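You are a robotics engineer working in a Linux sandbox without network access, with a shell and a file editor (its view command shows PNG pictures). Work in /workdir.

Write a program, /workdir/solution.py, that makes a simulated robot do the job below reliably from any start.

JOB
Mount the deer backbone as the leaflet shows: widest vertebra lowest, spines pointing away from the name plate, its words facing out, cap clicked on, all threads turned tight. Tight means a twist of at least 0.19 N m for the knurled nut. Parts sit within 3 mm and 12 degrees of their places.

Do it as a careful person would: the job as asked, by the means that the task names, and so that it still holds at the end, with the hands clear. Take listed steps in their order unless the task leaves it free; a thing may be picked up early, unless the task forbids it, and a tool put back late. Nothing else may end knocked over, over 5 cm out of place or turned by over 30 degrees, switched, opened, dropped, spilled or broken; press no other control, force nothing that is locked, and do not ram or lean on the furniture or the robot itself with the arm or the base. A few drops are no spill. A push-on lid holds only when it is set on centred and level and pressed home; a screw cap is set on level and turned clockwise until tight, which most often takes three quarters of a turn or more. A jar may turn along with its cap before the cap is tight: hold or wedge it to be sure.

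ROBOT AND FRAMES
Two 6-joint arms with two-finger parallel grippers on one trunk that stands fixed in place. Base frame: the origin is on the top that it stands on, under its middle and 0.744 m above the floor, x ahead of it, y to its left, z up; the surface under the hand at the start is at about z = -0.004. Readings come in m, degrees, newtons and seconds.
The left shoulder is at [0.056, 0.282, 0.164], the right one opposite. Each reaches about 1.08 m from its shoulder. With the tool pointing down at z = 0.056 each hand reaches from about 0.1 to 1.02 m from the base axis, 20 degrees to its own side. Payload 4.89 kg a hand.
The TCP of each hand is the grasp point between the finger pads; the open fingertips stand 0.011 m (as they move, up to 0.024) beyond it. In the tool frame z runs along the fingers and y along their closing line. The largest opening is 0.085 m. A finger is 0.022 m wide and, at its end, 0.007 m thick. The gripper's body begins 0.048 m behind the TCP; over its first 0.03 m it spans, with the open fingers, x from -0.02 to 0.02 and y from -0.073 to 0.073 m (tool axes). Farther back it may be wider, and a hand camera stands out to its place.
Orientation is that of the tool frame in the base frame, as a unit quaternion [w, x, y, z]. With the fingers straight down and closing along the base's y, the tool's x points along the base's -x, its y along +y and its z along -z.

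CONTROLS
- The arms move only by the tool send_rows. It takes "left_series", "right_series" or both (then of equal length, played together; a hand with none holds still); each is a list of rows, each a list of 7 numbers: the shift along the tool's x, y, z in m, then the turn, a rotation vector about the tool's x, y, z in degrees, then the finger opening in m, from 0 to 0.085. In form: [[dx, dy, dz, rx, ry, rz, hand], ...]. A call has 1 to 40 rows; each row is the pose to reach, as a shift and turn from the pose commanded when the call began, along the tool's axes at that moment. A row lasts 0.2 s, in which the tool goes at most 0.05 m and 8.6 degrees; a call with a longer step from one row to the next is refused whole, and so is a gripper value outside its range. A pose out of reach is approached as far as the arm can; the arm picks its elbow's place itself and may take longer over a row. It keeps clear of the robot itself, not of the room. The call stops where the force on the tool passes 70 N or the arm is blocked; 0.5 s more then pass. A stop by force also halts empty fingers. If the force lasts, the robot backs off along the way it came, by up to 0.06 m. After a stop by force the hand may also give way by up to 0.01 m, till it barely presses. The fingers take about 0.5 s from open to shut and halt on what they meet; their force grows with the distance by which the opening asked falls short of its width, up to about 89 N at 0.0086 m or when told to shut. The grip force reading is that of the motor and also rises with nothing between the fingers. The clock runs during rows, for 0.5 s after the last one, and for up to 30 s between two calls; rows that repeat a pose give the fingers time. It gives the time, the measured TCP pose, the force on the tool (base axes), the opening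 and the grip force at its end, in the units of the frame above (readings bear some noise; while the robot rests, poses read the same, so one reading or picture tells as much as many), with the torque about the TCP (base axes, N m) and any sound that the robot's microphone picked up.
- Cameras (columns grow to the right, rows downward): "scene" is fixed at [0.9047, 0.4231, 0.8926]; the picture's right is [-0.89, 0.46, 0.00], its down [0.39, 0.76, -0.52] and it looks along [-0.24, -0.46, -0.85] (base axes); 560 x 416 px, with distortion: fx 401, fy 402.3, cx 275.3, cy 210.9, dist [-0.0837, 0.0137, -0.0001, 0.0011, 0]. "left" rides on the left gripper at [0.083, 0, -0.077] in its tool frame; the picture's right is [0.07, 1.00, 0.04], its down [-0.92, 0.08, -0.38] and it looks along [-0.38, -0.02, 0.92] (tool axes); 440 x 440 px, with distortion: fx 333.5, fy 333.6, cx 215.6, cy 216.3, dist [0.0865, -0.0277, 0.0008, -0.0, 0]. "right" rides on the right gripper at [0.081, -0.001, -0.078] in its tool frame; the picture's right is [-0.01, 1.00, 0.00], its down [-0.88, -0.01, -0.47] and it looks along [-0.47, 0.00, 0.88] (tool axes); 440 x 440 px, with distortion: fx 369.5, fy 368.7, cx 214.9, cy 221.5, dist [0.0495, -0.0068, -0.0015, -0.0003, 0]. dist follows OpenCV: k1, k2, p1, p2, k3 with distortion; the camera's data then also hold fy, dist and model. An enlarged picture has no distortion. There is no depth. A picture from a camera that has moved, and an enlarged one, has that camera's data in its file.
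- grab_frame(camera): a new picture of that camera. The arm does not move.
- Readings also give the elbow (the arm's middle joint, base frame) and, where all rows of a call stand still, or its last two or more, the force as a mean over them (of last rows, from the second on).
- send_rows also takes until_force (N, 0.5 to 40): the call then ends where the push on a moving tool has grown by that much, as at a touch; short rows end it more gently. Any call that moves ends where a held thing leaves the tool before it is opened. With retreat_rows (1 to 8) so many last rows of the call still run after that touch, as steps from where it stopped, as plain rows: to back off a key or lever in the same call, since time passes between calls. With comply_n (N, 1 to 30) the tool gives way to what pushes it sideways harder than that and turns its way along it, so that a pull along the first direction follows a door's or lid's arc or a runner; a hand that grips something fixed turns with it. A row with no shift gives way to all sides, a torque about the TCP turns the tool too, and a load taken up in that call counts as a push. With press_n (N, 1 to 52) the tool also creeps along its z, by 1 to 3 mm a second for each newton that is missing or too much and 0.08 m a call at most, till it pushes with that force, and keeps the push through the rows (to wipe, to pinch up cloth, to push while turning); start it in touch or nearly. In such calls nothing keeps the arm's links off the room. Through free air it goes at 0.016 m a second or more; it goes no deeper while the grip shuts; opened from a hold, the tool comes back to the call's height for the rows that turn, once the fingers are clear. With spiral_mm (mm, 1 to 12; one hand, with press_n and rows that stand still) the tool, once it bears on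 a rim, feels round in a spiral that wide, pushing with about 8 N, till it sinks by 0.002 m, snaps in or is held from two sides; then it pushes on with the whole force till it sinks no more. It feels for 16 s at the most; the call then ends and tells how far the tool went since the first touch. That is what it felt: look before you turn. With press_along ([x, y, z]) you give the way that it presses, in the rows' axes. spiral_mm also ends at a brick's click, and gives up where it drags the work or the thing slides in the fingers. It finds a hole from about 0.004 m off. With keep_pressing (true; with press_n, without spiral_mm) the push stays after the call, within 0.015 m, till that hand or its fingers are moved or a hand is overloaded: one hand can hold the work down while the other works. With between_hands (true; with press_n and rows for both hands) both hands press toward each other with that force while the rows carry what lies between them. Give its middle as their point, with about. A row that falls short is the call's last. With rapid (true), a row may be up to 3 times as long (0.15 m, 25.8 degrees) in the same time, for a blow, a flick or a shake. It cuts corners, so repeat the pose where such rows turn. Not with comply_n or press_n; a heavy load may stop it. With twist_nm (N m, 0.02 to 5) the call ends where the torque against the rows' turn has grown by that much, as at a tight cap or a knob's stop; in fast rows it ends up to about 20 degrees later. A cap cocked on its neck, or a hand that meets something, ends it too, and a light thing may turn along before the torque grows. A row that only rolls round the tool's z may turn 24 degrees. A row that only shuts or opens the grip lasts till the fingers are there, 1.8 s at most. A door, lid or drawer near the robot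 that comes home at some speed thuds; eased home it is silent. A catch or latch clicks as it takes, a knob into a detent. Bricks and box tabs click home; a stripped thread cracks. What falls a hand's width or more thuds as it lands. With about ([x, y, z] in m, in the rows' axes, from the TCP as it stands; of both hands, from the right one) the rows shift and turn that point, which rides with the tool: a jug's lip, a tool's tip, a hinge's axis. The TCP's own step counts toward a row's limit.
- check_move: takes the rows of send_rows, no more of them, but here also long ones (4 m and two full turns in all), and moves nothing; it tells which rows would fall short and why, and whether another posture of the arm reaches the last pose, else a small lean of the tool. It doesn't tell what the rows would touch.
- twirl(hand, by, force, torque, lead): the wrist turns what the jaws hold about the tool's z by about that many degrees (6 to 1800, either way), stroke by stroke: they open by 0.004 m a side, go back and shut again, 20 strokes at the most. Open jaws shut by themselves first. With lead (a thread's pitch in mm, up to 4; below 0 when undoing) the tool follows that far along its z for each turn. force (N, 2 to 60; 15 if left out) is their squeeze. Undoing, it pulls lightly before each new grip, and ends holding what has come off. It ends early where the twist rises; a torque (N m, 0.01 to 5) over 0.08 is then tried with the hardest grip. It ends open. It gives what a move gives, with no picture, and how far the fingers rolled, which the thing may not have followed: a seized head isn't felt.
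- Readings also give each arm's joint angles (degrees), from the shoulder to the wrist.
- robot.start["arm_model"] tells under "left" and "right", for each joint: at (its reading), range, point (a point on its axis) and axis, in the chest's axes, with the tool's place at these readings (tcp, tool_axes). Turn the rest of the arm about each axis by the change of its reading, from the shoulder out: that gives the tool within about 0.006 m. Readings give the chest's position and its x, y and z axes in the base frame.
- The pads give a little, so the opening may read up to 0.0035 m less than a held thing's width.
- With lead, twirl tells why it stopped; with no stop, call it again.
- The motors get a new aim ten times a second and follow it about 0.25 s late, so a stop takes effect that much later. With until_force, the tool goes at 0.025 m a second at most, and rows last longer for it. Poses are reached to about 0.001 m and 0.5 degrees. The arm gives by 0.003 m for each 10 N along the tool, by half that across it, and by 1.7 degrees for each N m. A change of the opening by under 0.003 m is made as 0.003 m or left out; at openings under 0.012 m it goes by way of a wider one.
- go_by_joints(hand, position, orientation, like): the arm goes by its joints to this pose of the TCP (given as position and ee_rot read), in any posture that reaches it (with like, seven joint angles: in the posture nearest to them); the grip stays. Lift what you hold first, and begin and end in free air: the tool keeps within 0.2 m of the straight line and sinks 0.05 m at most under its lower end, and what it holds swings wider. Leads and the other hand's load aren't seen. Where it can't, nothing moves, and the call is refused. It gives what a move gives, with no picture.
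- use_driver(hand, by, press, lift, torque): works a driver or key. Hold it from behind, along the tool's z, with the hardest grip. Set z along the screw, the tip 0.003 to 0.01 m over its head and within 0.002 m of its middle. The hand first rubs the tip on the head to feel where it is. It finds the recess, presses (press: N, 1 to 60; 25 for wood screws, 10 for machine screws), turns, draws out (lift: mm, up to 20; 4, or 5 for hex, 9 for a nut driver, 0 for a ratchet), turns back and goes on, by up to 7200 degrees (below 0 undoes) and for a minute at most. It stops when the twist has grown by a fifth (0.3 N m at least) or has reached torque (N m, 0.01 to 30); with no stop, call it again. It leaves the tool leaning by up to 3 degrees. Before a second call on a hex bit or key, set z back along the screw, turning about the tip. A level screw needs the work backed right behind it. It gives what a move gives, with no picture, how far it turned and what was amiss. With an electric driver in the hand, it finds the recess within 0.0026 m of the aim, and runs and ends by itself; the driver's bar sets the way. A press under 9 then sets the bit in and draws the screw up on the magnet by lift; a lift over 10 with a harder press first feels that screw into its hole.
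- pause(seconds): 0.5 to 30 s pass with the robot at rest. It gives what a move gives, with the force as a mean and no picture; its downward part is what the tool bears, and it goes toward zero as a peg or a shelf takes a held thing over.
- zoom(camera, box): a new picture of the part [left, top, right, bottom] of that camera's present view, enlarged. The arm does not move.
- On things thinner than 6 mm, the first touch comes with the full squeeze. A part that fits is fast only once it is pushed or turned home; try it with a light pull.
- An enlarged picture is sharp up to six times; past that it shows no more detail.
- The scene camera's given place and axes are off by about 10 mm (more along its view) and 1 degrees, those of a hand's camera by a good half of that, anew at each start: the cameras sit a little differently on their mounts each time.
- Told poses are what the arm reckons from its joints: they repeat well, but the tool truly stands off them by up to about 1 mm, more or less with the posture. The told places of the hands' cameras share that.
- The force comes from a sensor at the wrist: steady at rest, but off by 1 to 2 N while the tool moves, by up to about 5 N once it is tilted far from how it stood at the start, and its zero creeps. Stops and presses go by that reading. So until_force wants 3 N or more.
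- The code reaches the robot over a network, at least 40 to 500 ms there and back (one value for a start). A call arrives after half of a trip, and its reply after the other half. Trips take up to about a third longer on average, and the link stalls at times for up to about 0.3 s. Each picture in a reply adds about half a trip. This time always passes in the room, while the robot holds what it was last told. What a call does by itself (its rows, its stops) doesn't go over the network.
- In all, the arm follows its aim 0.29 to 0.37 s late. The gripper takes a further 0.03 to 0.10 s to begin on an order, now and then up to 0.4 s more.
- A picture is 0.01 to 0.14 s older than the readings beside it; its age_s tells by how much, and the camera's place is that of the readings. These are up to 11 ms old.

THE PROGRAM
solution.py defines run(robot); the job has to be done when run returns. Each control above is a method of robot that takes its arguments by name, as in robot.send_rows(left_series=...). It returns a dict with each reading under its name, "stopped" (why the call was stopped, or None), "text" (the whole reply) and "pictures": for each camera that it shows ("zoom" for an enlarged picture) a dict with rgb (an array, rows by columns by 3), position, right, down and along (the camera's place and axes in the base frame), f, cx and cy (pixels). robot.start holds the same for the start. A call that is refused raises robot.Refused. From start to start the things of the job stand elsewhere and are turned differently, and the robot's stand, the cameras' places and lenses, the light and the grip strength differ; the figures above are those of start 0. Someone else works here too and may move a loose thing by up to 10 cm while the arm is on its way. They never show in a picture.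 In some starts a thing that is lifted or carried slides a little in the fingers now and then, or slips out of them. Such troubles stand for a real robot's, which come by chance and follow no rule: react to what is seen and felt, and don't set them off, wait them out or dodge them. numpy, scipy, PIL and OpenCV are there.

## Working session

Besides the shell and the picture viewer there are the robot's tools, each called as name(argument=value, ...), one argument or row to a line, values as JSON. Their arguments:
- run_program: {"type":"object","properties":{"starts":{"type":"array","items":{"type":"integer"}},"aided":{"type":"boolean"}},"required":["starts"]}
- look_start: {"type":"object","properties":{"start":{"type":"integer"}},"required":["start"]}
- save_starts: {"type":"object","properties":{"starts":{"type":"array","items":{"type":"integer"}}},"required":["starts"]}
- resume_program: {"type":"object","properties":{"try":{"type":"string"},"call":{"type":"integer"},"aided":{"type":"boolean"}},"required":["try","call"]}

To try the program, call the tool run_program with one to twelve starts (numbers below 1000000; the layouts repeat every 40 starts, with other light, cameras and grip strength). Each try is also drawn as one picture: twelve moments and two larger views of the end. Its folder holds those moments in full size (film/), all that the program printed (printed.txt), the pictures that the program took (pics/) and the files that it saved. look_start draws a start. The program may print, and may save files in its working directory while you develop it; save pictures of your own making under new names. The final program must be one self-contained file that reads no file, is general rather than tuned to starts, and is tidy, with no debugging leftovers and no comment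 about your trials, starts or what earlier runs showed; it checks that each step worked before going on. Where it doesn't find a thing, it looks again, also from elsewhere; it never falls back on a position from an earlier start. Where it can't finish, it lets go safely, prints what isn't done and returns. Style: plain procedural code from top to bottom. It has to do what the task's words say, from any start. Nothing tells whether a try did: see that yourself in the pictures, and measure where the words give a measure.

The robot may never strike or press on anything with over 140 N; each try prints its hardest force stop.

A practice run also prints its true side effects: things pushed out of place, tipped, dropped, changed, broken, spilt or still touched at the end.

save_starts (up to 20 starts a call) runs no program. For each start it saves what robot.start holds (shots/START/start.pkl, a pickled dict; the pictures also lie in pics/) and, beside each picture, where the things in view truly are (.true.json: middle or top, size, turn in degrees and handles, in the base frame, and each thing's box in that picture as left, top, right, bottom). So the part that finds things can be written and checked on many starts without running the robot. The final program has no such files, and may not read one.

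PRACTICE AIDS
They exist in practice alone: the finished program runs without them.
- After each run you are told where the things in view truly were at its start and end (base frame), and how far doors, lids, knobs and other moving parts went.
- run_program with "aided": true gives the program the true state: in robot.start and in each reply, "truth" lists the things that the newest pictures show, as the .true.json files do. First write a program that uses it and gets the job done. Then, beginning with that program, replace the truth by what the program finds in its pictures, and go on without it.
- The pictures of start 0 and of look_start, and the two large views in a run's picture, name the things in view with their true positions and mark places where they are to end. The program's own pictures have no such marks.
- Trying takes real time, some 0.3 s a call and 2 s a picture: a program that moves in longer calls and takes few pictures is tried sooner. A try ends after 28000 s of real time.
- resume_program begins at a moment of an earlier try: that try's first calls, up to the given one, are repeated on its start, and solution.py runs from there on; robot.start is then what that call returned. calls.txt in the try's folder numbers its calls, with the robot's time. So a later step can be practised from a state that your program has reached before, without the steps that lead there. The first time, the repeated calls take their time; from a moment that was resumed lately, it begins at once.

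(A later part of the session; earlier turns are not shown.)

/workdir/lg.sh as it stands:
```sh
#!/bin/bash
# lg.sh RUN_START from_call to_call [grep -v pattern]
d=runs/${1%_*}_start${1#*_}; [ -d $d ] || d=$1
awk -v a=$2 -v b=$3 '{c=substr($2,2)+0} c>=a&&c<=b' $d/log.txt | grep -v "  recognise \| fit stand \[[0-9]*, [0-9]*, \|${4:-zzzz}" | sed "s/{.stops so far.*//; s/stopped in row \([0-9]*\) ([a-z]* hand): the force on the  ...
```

```bash
cd /workdir && ./lg.sh 020_50 514 570 " \. [lr] " | grep "fit nut"; cat lv.py; cat src/b_things.py | sed -n 1,189p
```

```text
 914.3 c514 fit nut [228] <466.8 10.4 1.2 y28.9 l6.6> -> <468.2 9.9 1.4 y28.3 l4.2> [0.61]
 914.3 c514 fit nut [228] <467.9 9.6 1.3 y28.3 l0.0> -> <467.7 9.3 1.1 y29.9 l0.0> [0.59]
 919.8 c516 fit nut [228, 229] <466.8 9.4 1.4 y83.0 l3.9> -> <467.8 9.1 1.5 y84.7 l0.1> [0.59 0.51]
 919.8 c516 fit nut [228, 229] <467.8 9.1 1.5 y84.7 l0.0> -> <467.8 9.1 1.5 y86.0 l0.0> [0.59 0.52]
 926.1 c520 fit nut [230] <0.3 0.1 30.1 y119.9 l179.8> -> <0.5 -0.5 29.6 y121.3 l179.6> [0.46]
 926.1 c520 fit nut [230] <0.5 -0.5 29.6 y121.3 l179.6> -> <0.5 -0.5 29.6 y121.7 l179.6> [0.46]
 926.1 c520 fit nut [230] <0.5 -0.4 29.6 y119.9 l179.8> -> <0.4 -0.4 29.8 y120.9 l179.8> [0.46]
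 933.2 c524 fit nut [231] <0.4 0.0 29.8 y120.9 l179.8> -> <0.4 0.2 29.3 y120.5 l179.9> [0.37]
 933.2 c524 fit nut [231] <0.4 0.2 29.3 y120.5 l179.9> -> <0.4 0.2 29.3 y120.6 l179.9> [0.36]
 933.2 c524 fit nut [231] <0.4 0.2 29.3 y120.9 l179.8> -> <0.5 0.3 29.3 y121.1 l179.8> [0.37]
 948.3 c536 fit nut [234] <0.5 0.3 29.3 y121.1 l179.8> -> <-0.1 0.0 29.5 y120.7 l179.8> [0.35]
 948.3 c536 fit nut [234] <-0.1 0.0 29.5 y120.7 l179.8> -> <-0.1 -0.0 29.5 y120.4 l179.7> [0.34]
 953.4 c539 fit nut [235] <0.5 0.3 29.3 y121.1 l179.8> -> <0.3 0.1 29.3 y121.2 l179.9> [0.38]
 953.4 c539 fit nut [235] <0.3 0.1 29.3 y121.2 l179.9> -> <0.3 0.1 29.3 y121.4 l179.9> [0.38]
 953.4 c539 fit nut [235] <0.3 0.1 29.3 y121.1 l179.8> -> <0.3 0.1 29.3 y121.3 l179.8> [0.38]
 967.2 c550 fit nut [238] <0.3 0.1 29.3 y121.3 l179.8> -> <0.3 0.1 29.4 y120.7 l179.8> [0.32]
 967.2 c550 fit nut [238] <0.3 0.1 29.4 y120.7 l179.8> -> <0.2 0.2 29.4 y119.9 l179.9> [0.33]
 972.4 c553 fit nut [239] <0.3 0.1 29.3 y121.3 l179.8> -> <0.4 0.3 29.7 y121.9 l179.8> [0.37]
 972.4 c553 fit nut [239] <0.4 0.3 29.7 y121.9 l179.8> -> <0.3 0.3 29.8 y122.2 l179.9> [0.38]
 972.4 c553 fit nut [239] <0.3 0.3 29.8 y121.3 l179.8> -> <0.3 0.3 29.8 y122.0 l179.8> [0.37]
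 981.8 c560 fit nut [242] <0.3 0.3 29.8 y122.0 l179.8> -> <0.1 0.4 29.4 y121.7 l179.8> [0.35]
 981.8 c560 fit nut [242] <0.1 0.4 29.4 y121.7 l179.8> -> <0.1 0.4 29.4 y121.8 l179.9> [0.35]
 981.8 c560 fit nut [242] <0.1 0.4 29.4 y122.0 l179.8> -> <0.2 0.4 29.3 y122.2 l179.8> [0.36]
 985.0 c563 fit nut [243] <573.6 -115.3 230.5 y13.0 l0.0> -> <573.1 -115.4 225.5 y13.2 l0.1> [0.38]
 988.2 c565 fit nut [244] <573.6 -115.3 230.5 y13.0 l0.0> -> <573.2 -115.5 225.0 y11.9 l0.5> [0.32]
 994.0 c567 fit nut [245] <573.6 -115.3 230.5 y13.0 l0.0> -> <573.4 -114.9 225.3 y13.6 l0.4> [0.35]
 996.7 c569 fit nut [246] <573.6 -115.3 230.5 y13.0 l0.0> -> <573.2 -115.1 225.2 y12.6 l0.1> [0.37]
# usage: lv.py DIR [views...] ; shows logged views with fitted outlines.  exec-able: defines open_log, use
import sys; sys.path.insert(0,'/workdir')
exec(open('/workdir/dev.py').read())
def open_log(d):
    d=d if '/' in d else f'/workdir/runs/{d.split("_")[0]}_start{d.split("_")[1]}'
    L=pickle.load(open(d+'/log.pkl','rb')); return L
def use(L,n):
    v=L['views'][n]; state.update(scale=v['scale'],correction=dict(v['correction']),board_z=v['board_z'],stand_z=v['stand_z']); things.clear(); things.update(v['things'])
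    return dev_view(L,n)
def dev_view(L,n):
    v=L['views'][n]
    if 'rgb' not in v: v['rgb']=cv2.imdecode(v['png'],-1); develop(v)
    return v
def pic(L,n,plain=False):
    v=use(L,n); F=[f for f in L['fits'] if n in f['views']]
    if F and F[-1]['by']=='calibrate': use(L,min(max(F[-1]['views'])+1,len(L['views'])-1))
    if F and F[-1]['by']=='measure_hold': v=dict(v,told=inverse(v['tool'])@v['told'])
    T=[(F[-1]['thing'],F[-1]['pose'])] if F else [(t,t['pose']) for t in L['views'][min(n+1,len(L['views'])-1)]['things'].values() if t['pose'] is not None]
    return (f"{n} {v['tag']}"+(f" {F[-1]['support'][F[-1]['views'].index(n)]:.2f}" if F else ''), v['rgb'] if plain else draw(v,T,150))
if __name__=='__main__':
    L=open_log(sys.argv[1]); ns=[]; plain='p' in sys.argv
    for a in sys.argv[2:]:
        if a=='p': continue
        ns+=list(range(int(a.split('-')[0]),int(a.split('-')[-1])+1)) if a[0].isdigit() else [v['n'] for v in L['views'] if a in v['tag']]
    ns=[n for n in ns if n<len(L['views'])]
    cols=1 if len(ns)==1 else 2 if len(ns) in (2,4) else 3 if len(ns)<7 else 4 if len(ns)<13 else 5
    show([pic(L,n,plain) for n in ns],cols,{1:2,2:1.2,3:1,4:0.8,5:0.65}[cols])
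# ---------------------------------------------------------------- the things' shapes
# A shape is made of convex solids and of marks: loops on or just under a face, such as the rim of a bore.
# Sizes are nominal, in mm; the kit's true scale is measured on the stand. A part's frame lies at the lower end of
# its bore, z along the bore. Assembled, all frames share the stand's axes: spines along +y, slot and words toward -y.

BOARD_THICKNESS = 9 * MM
COLLAR_TOP, ROD_TOP = 30.5 * MM, 251.2 * MM
SLOT_Y, SLOT_TOP, SLOT_FLOOR = -42.3 * MM, 29.2 * MM, 21.5 * MM
PAST_SHOULDER = 35 * MM  # this far down the rod, a part is on its square
NUT_THREAD = 6 * MM  # the last of the nut's way, which it has to be turned
CAP_LOOSE = 7 * MM  # how far the cap goes on before it has to be pressed


def ring(radius, z, count=32):
    angles = np.arange(count) * 2 * np.pi / count
    return np.c_[radius * np.cos(angles), radius * np.sin(angles), np.full(count, z)]


def rectangle(width, depth, z, y=0):
    return np.array([[i * width / 2, y + j * depth / 2, z] for i, j in ((-1, -1), (1, -1), (1, 1), (-1, 1))])


def block(width, depth, bottom, top, y=0):
    return np.vstack([rectangle(width, depth, bottom, y), rectangle(width, depth, top, y)])


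def lathe(*profile):
    return np.vstack([ring(radius, z) for radius, z in profile])


def ball(centre, radii):
    return np.vstack([ring(np.cos(rise), np.sin(rise), 10) for rise in np.radians([-72, -36, 0, 36, 72])]) * radii + centre


def post(x, y, z, radius, half_height):
    """An upright spindle. The hull of two of them is a blade."""
    return np.vstack([ring(radius * girth, z + half_height * rise, 6)
                      for girth, rise in ((0.4, -1), (1, -0.6), (1, 0.6), (0.4, 1))]) + [x, y, 0]


def stand_shape():
    slate, collar, shoulder, top = 20.16, 30.50, 221.31, 251.19
    slot_y, slot_top, rod, tip, lip = -42.30, 29.24, 5.90, 2.51, 2.08
    solids = [block(147, 107.87, 0, slate), block(70.71, 13.61, slate, slot_top, slot_y),
              lathe((19.7, slate), (19.7, 24.69), (13.27, collar)),
              np.vstack([block(rod, rod, collar, shoulder), rectangle(3, 3, 223.11)]),
              lathe((tip, 220), (tip, top - 1), (tip - 0.5, top - 0.3), (1.2, top))]
    width, depth = 59.80, 3.41
    marks = [(rectangle(width + lip, depth + lip, slot_top, slot_y), EZ, 0), (rectangle(width, depth, slot_top - 1.01, slot_y), EZ, 1.5)]
    return solids, marks


def disc_shape():
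    radius, height, bore, rim = 12.31, 5.90, 4.55, 5.59
    marks = [(ring(rim, height), EZ, 0), (ring(bore, height - 1), EZ, 1), (ring(rim, 0), -EZ, 0), (ring(bore, 1), -EZ, 1)]
    return [lathe((radius, 0), (radius, height))], marks


def nut_shape():
    radius, face, boss, height, bore, rim = 13.79, 12.88, 3.71, 13.63, 2.77, 3.05
    wheel = lathe((face, boss), (radius, boss + 1), (radius, height - 1), (face, height))
    marks = [(ring(rim, height), EZ, 0), (ring(bore, height - 0.5), EZ, 1), (ring(rim, 0), -EZ, 0)]
    return [wheel, lathe((8.5, 0), (8.5, boss))], marks


def cap_shape():
    return [lathe((6.63, 0), (7.30, 5), (7.31, 9), (6.73, 13), (4.01, 17), (0.5, 18.73))], []


def plate_shape():
    label = rectangle(55.17, 20.75, -1.5, 19.43)[:, [0, 2, 1]]
    return [block(58.43, 2.96, 0, 31.4)], [(label, -EY, 0)]


def holder_shape():
    return [block(70.7, 13.6, 0, 9)], []


def bone_shape(rank):
    height, reach, length = 29.42 - 0.98 * rank, 60.91 - 7.36 * rank, 39.07 + 0.97 * rank
    radius, face, waist, level = 13.51, 12.82, 9.21, height / 2
    body = [lathe((face, 0), (radius, 1.5), (radius, 3), (waist, 8)), lathe((waist, 2), (waist, height - 2)),
            lathe((waist, height - 8), (radius, height - 3), (radius, height - 1.5), (face, height))]
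    elbow = post(0.57 * reach + 4.31, -0.43, level - 0.22, 1.77, 4.81)
    corner, fork = post(8.54, 17.43, level + 0.11, 2.87, 7.55), post(0, 25.20, level + 0.92, 2.47, 6.85)
    half = [np.vstack([post(10, 4.86, level - 0.22, 3.12, 1.43), elbow]),
            np.vstack([elbow, post(reach, -7.81, level + 2.60, 1.45, 5.97)]),
            np.vstack([post(9.53, 8, level + 0.56, 1.87, 7.63), corner]), np.vstack([corner, fork]),
            ball([12.25, 21.05, level + 7.48], [3.94, 3.44, 3.54]), ball([6.53, 24.50, level - 7.31], [2.90, 2.51, 4.12])]
    spine = np.vstack([post(0, 25, level + 0.45, 2.07, 7.25), post(0, length, level + 0.80, 2.22, 7.58)])
    marks = [(rectangle(side, side, z), normal, depth) for side, depth in ((9.84, 0), (6.17, 1.5))
             for z, normal in ((height - depth, EZ), (depth, -EZ))]
    return body + half + [solid * [-1, 1, 1] for solid in half] + [spine], marks


def leaflet_shape():
    return [np.vstack([rectangle(420.00, 1, 1), rectangle(420.00, 1, 263.00, 150.00)])], []


def board_shape():
    return [block(823.5, 303.7, -0.1, 0)], []


def pedestal_shape():
    return [lathe((7, -8), (7, 0))], []


# For each kind: its shape, how closely that follows the real thing, and the spacing of its obstacle points.
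KINDS = {'stand': (stand_shape, 0.6 * MM, 8 * MM), 'bone': (bone_shape, 0.7 * MM, 5 * MM),
         'disc': (disc_shape, 0.4 * MM, 5 * MM), 'nut': (nut_shape, 0.5 * MM, 5 * MM),
         'cap': (cap_shape, 0.4 * MM, 4 * MM), 'plate': (plate_shape, 0.5 * MM, 6 * MM),
         'holder': (holder_shape, 0.6 * MM, 7 * MM), 'pedestal': (pedestal_shape, 0.6 * MM, 7 * MM),
         'leaflet': (leaflet_shape, 5 * MM, 20 * MM), 'board': (board_shape, 3 * MM, 50 * MM)}


def surface_points(triangles, spacing):
    points = [triangles.reshape(-1, 3)]
    for a, b, c in triangles[np.ptp(triangles, axis=1).max(1) > spacing]:
        points += [line(a, point, spacing / 2) for point in line(b, c, spacing / 2)]
    points = np.vstack(points)
    return points[np.unique(np.floor(points / spacing), axis=0, return_index=True)[1]]


@functools.cache
def shape(kind, *rank):
    """A shape's corners, the planes of its faces, its edges with their two faces each, and its marks."""
    builder, grain, spacing = KINDS[kind]
    solids, marks = builder(*rank)
    planes, firsts, edges, sides, triangles = [], [], [], [], []
    for solid in solids:
        hull = ConvexHull(solid * MM)
        firsts.append(len(planes))
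        for face, (corners, neighbours) in enumerate(zip(hull.simplices, hull.neighbors)):
            for corner, neighbour in enumerate(neighbours):
                if face < neighbour and hull.equations[face, :3] @ hull.equations[neighbour, :3] < 0.99999:
                    edges.append(hull.points[np.delete(corners, corner)])
                    sides.append((len(planes) + face, len(planes) + neighbour))
        planes.extend(hull.equations)
        triangles.extend(hull.points[hull.simplices])
    planes, sides, corners = np.array(planes), np.array(sides), np.vstack(solids) * MM
    low, high = corners.min(0), corners.max(0)
    bend = (planes[sides[:, 0], :3] * planes[sides[:, 1], :3]).sum(1)
    return {'solids': [solid * MM for solid in solids], 'planes': planes, 'firsts': firsts, 'edges': np.array(edges), 'sides': sides,
            'creases': (bend < 0.8) & (kind != 'bone'), 'size': high - low, 'middle': (low + high) / 2, 'grain': grain,
            'marks': [(np.stack([loop, np.roll(loop, 1, 0)], 1) * MM, normal, depth * MM) for loop, normal, depth in marks],
            'cloud': surface_points(np.array(triangles), spacing)}


def shape_of(thing):
    return shape('bone', thing['rank']) if thing['kind'] == 'bone' else shape(thing['kind'])


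def scale_of(thing):
    return 1.0 if thing['kind'] == 'leaflet' else state['scale']


def size(thing):
    return shape_of(thing)['size'] * scale_of(thing)


def middle(thing):
    """The middle of a thing's bounding box, in its own frame."""
    return shape_of(thing)['middle'] * scale_of(thing)


def centre(thing, pose=None):
    return carry(thing['pose'] if pose is None else pose, middle(thing))


def cloud_of(thing, pose):
    return balls(carry(pose, shape_of(thing)['cloud'] * scale_of(thing)), 0.0)


def placed(*but):
    """The things whose places are known, but for the board and those named."""
    return [thing for name, thing in things.items() if thing['pose'] is not None and name not in ('board', *but)]


def beyond_board(points):
    """How far outside the board's outline the points lie; below zero within it."""
    board = things['board']
    return (np.abs(carry(inverse(board['pose']), points)[..., :2]) - size(board)[:2] / 2).max(-1)


def ground(points, margin=0.0):
    """The height of the board or, beside it, of the table under the points."""
    return state['board_z'] - BOARD_THICKNESS * (beyond_board(points) > margin)
```

```bash
cd /workdir && OMP_NUM_THREADS=1 python lv.py 020_50 223 224 228 229 230 231 244 246 p
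```

```text
(no output)
```

View /workdir/tmp/m.png

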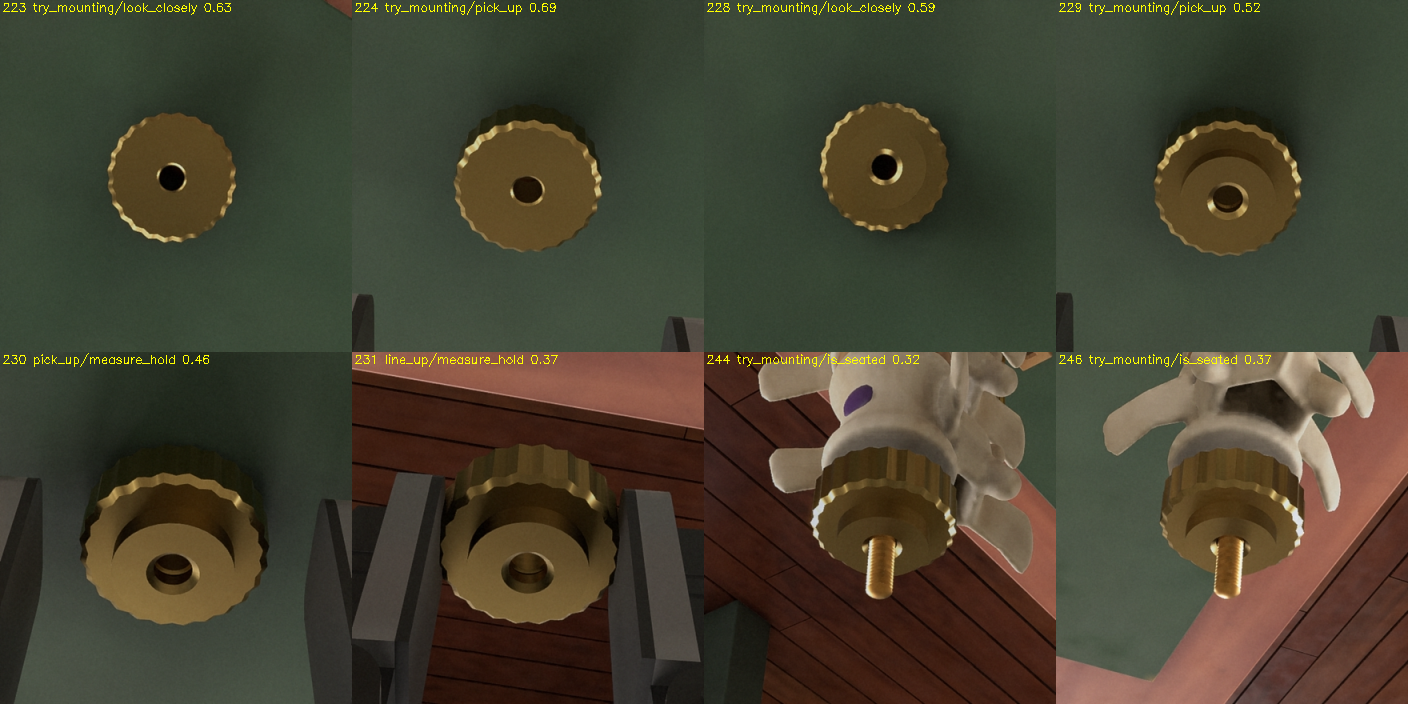

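```bash
cd /workdir && cat src/f_find.py
```

```text
# ---------------------------------------------------------------- finding things in pictures

def on_level(view, pixels, z):
    """Where the rays through these pixels meet the level z."""
    lens = camera(view)
    rays = np.insert((pixels - view['centre']) / view['f'], 2, 1, -1) @ lens[:3, :3].T
    return lens[:3, 3] + rays * (z - lens[2, 3]) / np.minimum(rays[..., 2:], -0.05)


def matches(thing, guesses, view, reach, grain):
    """Each guess moved along the table to where its edges match the view best, with its score; the best first."""
    found = []
    for guess in guesses:
        edge = outline(thing, guess, view, count=130)
        pixels, score = best_shift(vivid(view) if thing['kind'] == 'cap' else view, edge, reach, grain)
        point = centre(thing, guess)
        move = on_level(view, project(view, point) + pixels, point[2]) - point
        found.append((score * np.sqrt(edge['in_view']), shift(*move) @ guess))
    return sorted(found, key=lambda entry: -entry[0])


def patch(view, mask):
    """The view reduced to the outline of the mask's largest patch."""
    mask = cv2.morphologyEx((mask & view['open']).astype(np.uint8), cv2.MORPH_CLOSE, np.ones((3, 3)))
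    mask = cv2.morphologyEx(ndimage.binary_fill_holes(mask).astype(np.uint8), cv2.MORPH_OPEN, np.ones((7, 7)))
    labels, _ = ndimage.label(mask)
    mask = labels == 1 + np.bincount(labels.ravel(), minlength=2)[1:].argmax()
    return dict(view, tones=np.dstack([np.float32(60) * mask] * 3), mask=mask, cache={})


def green_patch(view):
    red, green, blue = cv2.GaussianBlur(view['rgb'].astype(np.float32), (0, 0), 0.8).transpose(2, 0, 1)
    return patch(view, (green > red) & (green > 0.54 * (red + blue)) & (green < 170))


def white_patch(view):
    pale = view['rgb'].min(2)
    return patch(view, pale > 0.7 * np.percentile(pale, 98))


def find_board(views):
    """The board's pose, from the green in the views; None if it isn't there."""
    views = [green_patch(view) for view in views]
    points = np.vstack([on_level(view, np.argwhere(view['mask'])[::5, ::-1], state['board_z']) for view in views])
    if len(points) < 500:
        return None
    (x, y), (width, depth), yaw = cv2.minAreaRect(points[:, :2].astype(np.float32))
    pose = upright([x, y, state['board_z']], yaw if width > depth else yaw + 90)
    for reach, scale_doubt in ((0.08, 0), (0.02, 0.02), (0, 0.01)):
        pose, support = fit(things['board'], pose, views, (0.05, 0.05, 0, 0, 0, 3), reach, scale_doubt=scale_doubt)
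    state['scale'] = np.clip(state['scale'], 0.94, 1.06)
    return pose if support.max() > 0.4 else None


def find_leaflet(views, near=None):
    """The leaflet's pose, from the white in the views; None if it isn't there. It faces the board from the robot's side."""
    leaflet, board, views = things['leaflet'], things['board']['pose'], [white_patch(view) for view in views]
    if near is None:
        near = board @ turn(EZ, 180 * (board[0, 1] > 0)) @ shift(y=size(things['board'])[1] / 2 + 0.06)
    near = upright([*near[:2, 3], state['board_z'] - BOARD_THICKNESS], heading(near[:3, 0]))
    guesses = [near @ shift(x, y) @ turn(EZ, yaw)
               for x in np.arange(-0.2, 0.21, 0.04) for y in (-0.04, 0, 0.04) for yaw in range(-16, 17, 4)]
    found = [fit(leaflet, pose, views, (0.03, 0.03, 0, 0, 0, 5), 0.03)
             for view in views for _, pose in matches(leaflet, guesses, view, 0.03, 7 * MM)[:3]]
    pose, support = max(found, key=lambda entry: entry[1].sum())
    return pose if support.max() > 0.5 else None


def unexplained(view, but):
    """The mask of what the view shows besides the robot and the known things, but for those named."""
    mask, back = view['open'].astype(np.uint8), inverse(camera(view))
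    for *point, radius in np.vstack([obstacles(*things)] + [link_cloud(hand, tool(hand)) for hand in HANDS]):
        if carry(back, point)[2] > radius:
            pixel, reach = project(view, point).astype(int), int(radius * pixels_per_metre(view, point))
            cv2.circle(mask, pixel, reach, 0, cv2.FILLED)
    for thing in placed(*but):
        for solid in shape_of(thing)['solids']:
            corners = project(view, carry(thing['pose'], solid * scale_of(thing)))
            cv2.fillConvexPoly(mask, cv2.convexHull(np.clip(corners, -9999, 9999).astype(np.int32)), 0)
    return ndimage.minimum_filter(mask, 9, mode='constant') > 0


def spots(view, mask):
    """Pixels at which the view shows something small on or near the board, the most striking first."""
    blur = 6 * MM * pixels_per_metre(view, on_level(view, view['centre'], state['board_z']))
    dx, dy = gradients(vivid(view)['tones'], 1.0)
    weights = mask / np.sqrt((dx * dx + dy * dy).sum(2) + 25)
    xx, xy, yy = (cv2.GaussianBlur((a * b).sum(2) * weights, (0, 0), blur) for a, b in ((dx, dx), (dx, dy), (dy, dy)))
    corners = (xx + yy) / 2 - np.hypot((xx - yy) / 2, xy)
    peaks = mask & (corners == ndimage.maximum_filter(corners, int(4 * blur))) & (corners > 2.5 * np.median(corners[mask]))
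    pixels = np.argwhere(peaks)[:, ::-1]
    beyond = np.maximum(beyond_board(on_level(view, pixels, state['board_z'])) + 0.01, 0)
    order = np.argsort(-corners[peaks] / (1 + beyond / 0.03))
    return pixels[order][beyond[order] < 0.14]


# The ways in which each kind may rest: turned about its x and then about its y by so many degrees.
RESTS = {'stand': [(0, 0)], 'holder': [(0, 0)], 'disc': [(0, 0), (20, 0)], 'cap': [(90, 0), (70, 0), (110, 0), (0, 0)],
         'nut': [(0, 0), (18, 0), (36, 0), (54, 0), (72, 0), (90, 0)], 'plate': [(0, 0), (90, 0), (-90, 0)],
         'bone': [(0, 0), (90, 0), (-90, 40), (-90, -40)]}
ROUND = ('disc', 'nut', 'cap')
SEEN = 0.5
RECOGNISED = {'stand': 0.35, 'bone': 0.45, 'disc': 0.6, 'nut': 0.5, 'cap': 0.5, 'plate': 0.5, 'holder': 0.62}


def resting_poses(thing, view, pixel):
    """Every way in which the thing may rest where the view shows this pixel."""
    kind, poses = thing['kind'], []
    step = {'stand': 4, 'holder': 6, 'plate': 6, 'bone': 10, 'cap': 15}.get(kind, 30)
    for about_x, about_y in RESTS[kind]:
        rest = turn(EY, about_y) @ turn(EX, about_x) @ shift(*-middle(thing))
        rise = -cloud_of(thing, rest)[:, 2].min()
        point = on_level(view, pixel, state['board_z'] + min(rise, 0.03))
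        point[2] = ground(point) + rise + 0.005 * (kind == 'disc')
        poses += [upright(point, yaw) @ rest for yaw in range(0, 360 if about_x or kind not in ROUND else 1, step)]
    return poses


def neighbours(thing, point):
    """The things that may hide this one at this point, with their poses."""
    return [(other, other['pose']) for other in placed('leaflet')
            if other is not thing and np.linalg.norm((centre(other) - point)[:2]) < 0.06 + max(size(other)[:2]) / 2]


def legibility(view, pose):
    """How well the plate's face at this pose shows its two lines of words, from -1 to 1."""
    if unit(camera(view)[:3, 3] - pose[:3, 3]) @ pose[:3, 1] > -0.2:
        return -1.0
    x, z = np.meshgrid(np.arange(-24, 24, 0.25), np.arange(11.5, 27, 0.25))
    pixels = project(view, carry(pose, np.dstack([x, np.full_like(x, -1.5), z]) * MM * state['scale']))
    face = cv2.remap(view['rgb'], pixels.astype(np.float32), None, cv2.INTER_LINEAR, borderMode=cv2.BORDER_REPLICATE)
    words = (np.abs(x) < 11.4) & (z > 21) | (np.abs(x) < 18) & (np.abs(z - 14.4) < 2.2)
    bands = [(ndimage.gaussian_filter(image, (3, 8)) - ndimage.gaussian_filter(image, 14)).ravel()
             for image in (-np.log(face.sum(2) + 20.0), 1.0 * words)]
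    return unit(bands[0]) @ unit(bands[1])


def is_black(view, point):
    column, row = np.clip(project(view, point), 6, np.subtract(view['open'].shape[::-1], 7)).astype(int)
    colour = np.percentile(view['rgb'][row - 6:row + 7, column - 6:column + 7], 30, axis=(0, 1))
    return colour.max() < 130 and np.ptp(colour) < 0.4 * colour.max() + 4


def settle(thing, guess, views, reach=0.0):
    """Fit a thing that rests on the table. It is taken to be level unless a lean fits clearly better."""
    kind, others = thing['kind'], neighbours(thing, centre(thing, guess))
    if kind == 'plate' and lean(guess[:3, 2]) < 45:
        others.append((things['holder'], guess))
    if kind == 'stand':
        others += riders(guess)
    rise, tip = (0.001, 0) if kind in ('stand', 'holder') else (0.002, 2) if kind == 'plate' else (0.005, 9)
    pose, support = fit(thing, guess, views, (0.01, 0.01, rise, tip, tip, 8), reach, others)
    if tip and lean(pose[:3, 2]) < 14:
        level = upright(centre(thing, pose), heading(pose[:3, 0])) @ shift(*-middle(thing))
        level, level_support = fit(thing, level, views, (0.003, 0.003, rise, 0, 0, 8), 0.0, others)
        if lean(pose[:3, 2]) < 3 or level_support.mean() > support.mean() - 0.03:
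            pose, support = level, level_support
    return pose, support


def is_askew(pose):
    return 5 < lean(pose[:3, 2]) % 90 < 85


def best_fit(thing, guesses, view, reach, tries):
    """Fit the thing from the likeliest of the guesses: how well it is seen, and its pose."""
    found, ranked = [], [guess for _, guess in matches(thing, guesses, view, reach, 2.2 * shape_of(thing)['grain'])]
    level = [number for number, guess in enumerate(ranked) if not is_askew(guess)]
    for number in {*range(tries), *level[:1]}:
        pose, support = settle(thing, ranked[number], [view], 0.003)
        support -= 0.03 * is_askew(pose)
        if thing['kind'] == 'plate':
            support = (support + 2 * legibility(view, pose)) / 3
        if thing['kind'] == 'cap' and not is_black(view, centre(thing, pose)):
            support /= 2
        in_view = outline(thing, pose, view, others=neighbours(thing, centre(thing, pose)))['in_view']
        found.append((support[0] * min(1, 1.5 * in_view), pose))
    return max(found, key=lambda entry: entry[0])


def recognise(kinds, view, pixel):
    """What the view may show near this pixel. For each guess: how well it is seen, its kind and rank, its pose."""
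    found = []
    for kind in kinds:
        model = {'kind': kind, 'rank': 3}
        reach = min(0.04, max(size(model)) / 2 + 0.009)
        score, pose = best_fit(model, resting_poses(model, view, pixel), view, reach, 8 if kind in ('plate', 'cap') else 3)
        found.append((score, model, pose))
        if kind == 'bone' and score > 0.2:
            top = pose @ shift(z=size(model)[2])
            leans = [np.eye(4)] + [turn(axis, 9) for axis in ring(1, 0, 8)]
            for rank in range(6):
                bone = {'kind': kind, 'rank': rank}
                score, pose = best_fit(bone, [top @ tipped @ shift(z=-size(bone)[2]) for tipped in leans], view, 0.004, 2)
                found.append((score, bone, pose))
    return found
```

```bash
cd /workdir && for d in runs/0*; do [ -f $d/log.txt ] || continue; n=$(grep -c "   pick_up " $d/log.txt); [ $n -gt 0 ] || continue; s=$(awk '/ pick_up (left|right)/{sub(/.*pick_up /,""); sub(/ \{.*/,""); p=$0} /thud|held thing left/ && / \. [lr] /{match($0,/<[^>]*>/); if ($0 ~ /held thing left/) printf "[%s %s] ", p, substr($0,RSTART,RLENGTH)}' $d/log.txt); echo "$(basename $d) picks $n $s"; done
```

```text
016_start0 picks 14 [right vertebra 2 <625.6 -149.3 210.9 y142.7 l179.7>] 
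016_start13 picks 14 
016_start2 picks 9 
016_start3 picks 14 
016_start4 picks 13 
016_start7 picks 13 
017_start45 picks 4 
017_start46 picks 3 
017_start48 picks 5 
017_start49 picks 3 
017_start52 picks 6 [left nut <284.9 26.2 88.0 y134.7 l179.6>] [left name plate <398.3 95.6 95.4 y-131.2 l154.8>] 
017_start54 picks 3 
017_start55 picks 3 
017_start59 picks 3 
018_start11 picks 15 
018_start14 picks 14 
018_start50 picks 17 [right vertebra 6 <620.9 -234.8 187.5 y-117.3 l179.4>] [right nut <410.6 -1.3 91.6 y-141.9 l179.9>] 
018_start8 picks 19 
018_start9 picks 4 
019_start11 picks 3 
019_start14 picks 2 
019_start48 picks 3 
019_start55 picks 2 
019_start7 picks 2 
020_start49 picks 15 
020_start50 picks 14 [right nut <520.8 -61.2 317.3 y-151.5 l179.6>] 
020_start84 picks 14 
020_start91 picks 14 
```

```bash
cd /workdir && for d in runs/01[6-9]* runs/020*; do [ -f $d/log.txt ] || continue; echo "$(basename $d): $(grep -h '^Trouble' $d/printed.txt | cut -c10-75 | uniq -c | tr -s ' ' | tr '\n' ';' | cut -c1-420)"; done; grep -h "thud" runs/01[6-9]*/log.txt runs/020*/log.txt | awk '{print $3,$4,$5}' | sort | uniq -c | sort -rn | head -5
```

```text
016_start0: 
016_start13: 
016_start2: 
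016_start3: 
016_start4: 
016_start7: 
017_start41: 
017_start45: 
017_start46: 
017_start48: 
017_start49: 
017_start50: 
017_start51: 
017_start52: 
017_start54: 
017_start55: 
017_start56: 
017_start59: 
018_start11:  1 the vertebra 5 is not where it was;
018_start14: 
018_start15: 
018_start18: 
018_start19: 
018_start41: 
018_start5: 
018_start50:  1 stopped in row 5 (right hand): the held thing left the tool; the c; 1 the nut did not come along;
018_start52: 
018_start6: 
018_start8:  1 there is no free way for the arm; 1 there is no room for the fingers round the cap; 2 there is no free way for the arm; 1 the cap has moved; 1 the cap is not where it was;
018_start9:  1 the cork disc 2 is not seen in its place; 8 not found: cork disc 2;
019_start11:  1 the nut is not where it was;
019_start14: 
019_start48:  1 the arm fell short of its goal;
019_start55: 
019_start7: 
020_start49: 
020_start50:  1 stopped in row 9 (right hand): the held thing left the tool; the c; 1 the nut is not seen in its place; 7 not found: nut;
020_start84: 
020_start91: 
     31 . r 1
     25 . l 1
      1 . r 16
      1 . r 12
```

```bash
cd /workdir && cat src/g_survey.py
```

```text
# ---------------------------------------------------------------- getting to know the place

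STACK = [name for number in range(1, 7) for name in (f'vertebra {number}', f'cork disc {number}')][:-1] + ['nut']
PARTS = STACK + ['cap', 'name plate']


def wake_up(robot):
    start = robot.start
    state.clear()
    state.update(robot=robot, read={key: value for key, value in start.items() if key.startswith(HANDS)},
                 board_z=0.005, scale=1.0, load=dict.fromkeys(HANDS), lens={}, mount={}, correction={}, stand_z={}, heard='')
    state['shoulder'] = {hand: np.add(start['chest position'], start['arm_model'][hand]['point'][0]) for hand in HANDS}
    state['aim'] = {hand: tool(hand) for hand in HANDS}
    state['gap'] = dict.fromkeys(HANDS, WIDE_OPEN)
    for hand in HANDS:
        state['lens'][hand] = start['pictures'].get(hand) or call('grab_frame', camera=hand)['pictures'][hand]
        state['mount'][hand] = inverse(tool(hand)) @ told_camera(state['lens'][hand])
        state['correction'][hand] = np.eye(4)
    things.clear()
    for name in PARTS + ['stand', 'holder', 'board', 'leaflet']:
        add_thing(name)


def add_thing(name):
    word = name.split()[0]
    things[name] = {'name': name, 'kind': {'vertebra': 'bone', 'cork': 'disc', 'name': 'plate'}.get(word, word),
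                    'rank': len(things) // 2, 'pose': None, 'mounted': False, 'failed': [], 'movable': ['leaflet']}
    return things[name]


def lose(thing, last=None):
    """Forget where a thing is, but for its last pose, which tells where to look first."""
    if last is not None or thing['pose'] is not None:
        thing['last'] = thing['pose'] if last is None else last
    for other in things.values():
        if other is thing or other['mounted'] and thing['kind'] == 'stand':
            other['pose'] = None


def note(found):
    """Give the places of what was recognised to the things that fit, unless something else is known to be there."""
    news, found = False, [entry for entry in found if entry[0] > RECOGNISED[entry[1]['kind']]]
    for _, model, pose in sorted(found, key=lambda entry: 0.15 * (entry[1]['kind'] in ROUND) - entry[0]):
        kind, point = model['kind'], centre(model, pose)
        there = {other['kind'] for other in placed('leaflet') if not other['mounted']
                 and cloud_distance(cloud_of(other, other['pose'])[:, [0, 1, 3, 3]], balls([point * [1, 1, 0]], 0)) < 0.009}
        fitting = [thing for thing in things.values() if thing['kind'] == kind and not thing['mounted']
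                   and (thing['rank'] == model['rank'] if kind == 'bone' else thing['pose'] is None)]
        if fitting and there <= {'stand', 'pedestal', {'plate': 'holder', 'holder': 'plate'}.get(kind)}:
            put(fitting[0], pose)
            news = True
            if kind == 'disc' and 'pedestal' not in there:
                add_thing(f'pedestal {len(things)}')['pose'] = upright(pose[:3, 3])
    return news


def put(thing, pose):
    """Note a thing's pose. The stand takes along what is on it; a round thing that leans is rolled till its x is level."""
    if thing['kind'] == 'stand':
        for part, place in riders(pose):
            part['pose'] = place
    elif thing['kind'] in ROUND and 1 < lean(pose[:3, 2]) < 179:
        level = unit(cross(EZ, pose[:3, 2]))
        pose = frame(np.column_stack([level, cross(pose[:3, 2], level), pose[:3, 2]]), pose[:3, 3])
    thing['pose'] = pose


def riders(stand_pose):
    """The mounted parts, with their poses."""
    return [(part, stand_pose @ seat(part)) for part in things.values() if part['mounted']]


def seat(part):
    """Where a part belongs, in the stand's frame."""
    if part['kind'] == 'plate':
        return shift(0, SLOT_Y * state['scale'], SLOT_FLOOR * state['scale'])
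    if part['kind'] == 'cap':
        return shift(z=(ROD_TOP - CAP_LOOSE) * state['scale'])
    return shift(z=COLLAR_TOP * state['scale'] + sum(size(things[name])[2] for name in STACK[:STACK.index(part['name'])]))


def rod_tip():
    return carry(things['stand']['pose'], [0, 0, ROD_TOP * state['scale']])


def overview():
    """Find the board and the leaflet from high above, with the upper arms drawn back."""
    views = []
    for swerve in (15, -15, 45):
        for hand in HANDS:
            swing = SIDE[hand] * heading(wrist_axes(hand, tool(hand)[:3, 3], -EZ)[0])
            place = waiting_pose(hand, swing, 0.4)[:3, 3] + 0.07 * EX
            slide(hand, hand_down(place, SIDE[hand] * (90 - swerve)))
            views.append(take(hand))
        things['board']['pose'] = find_board(views)
        if things['board']['pose'] is not None:
            things['leaflet']['pose'] = find_leaflet(views)
        if things['leaflet']['pose'] is not None:
            return views
    raise Trouble('the board and the leaflet were not both found')


def scan(view, point, wanted):
    """Enlarge what strikes the eye in this view near the point, and note what it turns out to be."""
    stand, bearers = things['stand'], [{'plate': 'holder', 'disc': 'pedestal'}.get(thing['kind']) for thing in wanted]
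    tried, fruitless = [], 0
    while fruitless < 6 and any(thing['pose'] is None for thing in wanted):
        pixels = spots(view, unexplained(view, [thing['name'] for thing in placed() if thing['kind'] in bearers]))
        fresh = [spot for spot in on_level(view, pixels, state['board_z'] + 0.015)
                 if np.linalg.norm(spot - point) < 0.3 and all(np.linalg.norm(spot - other) > 0.012 for other in tried)]
        if not fresh:
            break
        kinds, radius, spot = ['bone', 'disc', 'nut', 'cap', 'plate', 'holder'], 0.075, fresh[0]
        if stand['pose'] is None:
            kinds, radius, spot = ['stand'], 0.11, max(fresh[:30], key=lambda spot: matches(
                stand, resting_poses(stand, view, project(view, spot)), view, 0.03, 2 * MM)[0][0])
        close = take(view['hand'], spot, radius)
        fruitless += not note(recognise(kinds, close, project(close, spot)))
        tried.append(spot)


def lookouts(wanted):
    """Where to look for these things: point, distance, slants and azimuths of the camera.

    The name plate stands on its edge, so it is known only from the side of its words.
    """
    board, plate, holder = things['board']['pose'], things['name plate'], things['holder']
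    thirds = sorted((carry(board, [x, 0, 0]) for x in (0, -0.28, 0.28)), key=lambda point: -point[1])
    lasts = [np.r_[thing['last'][:2, 3], state['board_z']] for thing in wanted if 'last' in thing]
    swerves = np.arange(-30, 31, 15)
    if wanted[-1] is plate and 'last' in plate:
        yield lasts[-1], 0.38, (28, 20), heading(-plate['last'][:3, 1]) + swerves
    for point in lasts + (thirds[1:2] if things['stand']['pose'] is None else []) + thirds:
        yield point, 0.48, (0, 15, 30), range(0, 360, 20)
    for side in (-90, 90):
        if plate['pose'] is None and holder['pose'] is not None:
            yield centre(holder), 0.38, (28, 20), heading(holder['pose'][:3, 0]) + side + swerves
    for point, azimuth in itertools.product(lasts + thirds, (180, 90, 270, 0)):
        yield point, 0.42, (28, 18), azimuth + swerves


def search(*names):
    """Look for these things, from ever new places, till all are found. Gives the views."""
    wanted, views = [things[name] for name in names], []
    for point, distance, slants, azimuths in lookouts(wanted):
        if all(thing['pose'] is not None for thing in wanted):
            break
        for hand in sorted(HANDS, key=lambda hand: hand not in state['stand_z']):
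            state['gap'][hand] = WIDE_OPEN
            view = look(hand, point, None, distance, slants, azimuths)
            if view:
                views.append(view)
                scan(view, point, wanted)
                break
    missing = [thing['name'] for thing in wanted if thing['pose'] is None]
    if missing:
        raise Trouble('not found: ' + ', '.join(missing))
    return views


def calibrate(hand):
    """Look at the stand from all round. That tells where the hand's camera truly sits and, the first time, the scale."""
    stand, first = things['stand'], not state['stand_z']
    tip, foot, before = rod_tip(), stand['pose'][:3, 3] + 0.02 * EZ, (state['correction'][hand], state['scale'])

    def adjust(views, reach):
        pose, support = fit(stand, stand['pose'], views, (0.01, 0.01, 0.01, 0, 0, 2), reach, riders(stand['pose']), [hand], 0.02 * first)
        put(stand, pose)
        return np.median(support)

    state['gap'][hand] = WIDE_OPEN
    wide, close, support = [], [], 0.0
    for roll, tilts in ((-125, (0, -18, 18)), (-35, (-20, 20, 0)), (55, (0, 18, -18)), (145, (20, -20, 0))):
        azimuth = heading(rolled_pose(hand, tip + 0.05 * EZ, -EZ, roll)[:3, 0])
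        if travel(hand, [viewpoint(hand, tip, 0.16, 21 - 0.6 * tilt, azimuth + swerve, tilt)
                         for tilt in tilts for swerve in (0, -20, 20, -40, 40)], 0.015):
            wide += [take(hand), take(hand, foot, 0.09)]
            close.append(take(hand, tip - 0.015 * EZ, 0.03))
    if len(close) >= 3:
        adjust(wide, 0.02)
        adjust(wide, 0.004)
        for azimuth in (60, 180, 300):
            close += filter(None, [look(hand, foot, 0.1, 0.3, (35, 25), range(azimuth - 45, azimuth + 46, 15))])
        adjust(wide + close, 0.006)
        support = adjust(wide + close, 0.0)
    if support < SEEN:
        state['correction'][hand], state['scale'] = before
        lose(stand)
        raise Trouble('the stand could not be measured')
    state['stand_z'][hand] = stand['pose'][2, 3]
    if first:
        state['board_z'] = things['board']['pose'][2, 3] = stand['pose'][2, 3]


def survey():
    """Find everything. The discs next to the stand are to be used first, while the stack is still low."""
    views = overview()
    for hand in HANDS * 2:
        try:
            views += search('stand')
            calibrate(hand)
            break
        except Trouble as trouble:
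            print('Trying again:', trouble)
    else:
        raise Trouble('the stand could not be measured')
    things['board']['pose'] = refit_board(views, 0.02)
    views = [view for view in views + search(*PARTS) if view['hand'] == hand]
    things['board']['pose'] = refit_board(views, 0.01)
    pose = find_leaflet(views, things['leaflet']['pose'])
    things['leaflet']['pose'] = things['leaflet']['home'] = things['leaflet']['pose'] if pose is None else pose
    discs = [thing for thing in placed() if thing['kind'] == 'disc']
    for disc, pose in zip(discs, sorted((disc['pose'] for disc in discs), key=lambda pose: apart(pose, things['stand']['pose'])[0])):
        disc['pose'] = pose
    state['surveyed'] = True


def refit_board(views, reach):
    board = things['board']
    pose, support = fit(board, board['pose'], [green_patch(view) for view in views], (reach, reach, 0, 0, 0, 100 * reach), reach)
    return pose if support.max() > SEEN else board['pose']
```

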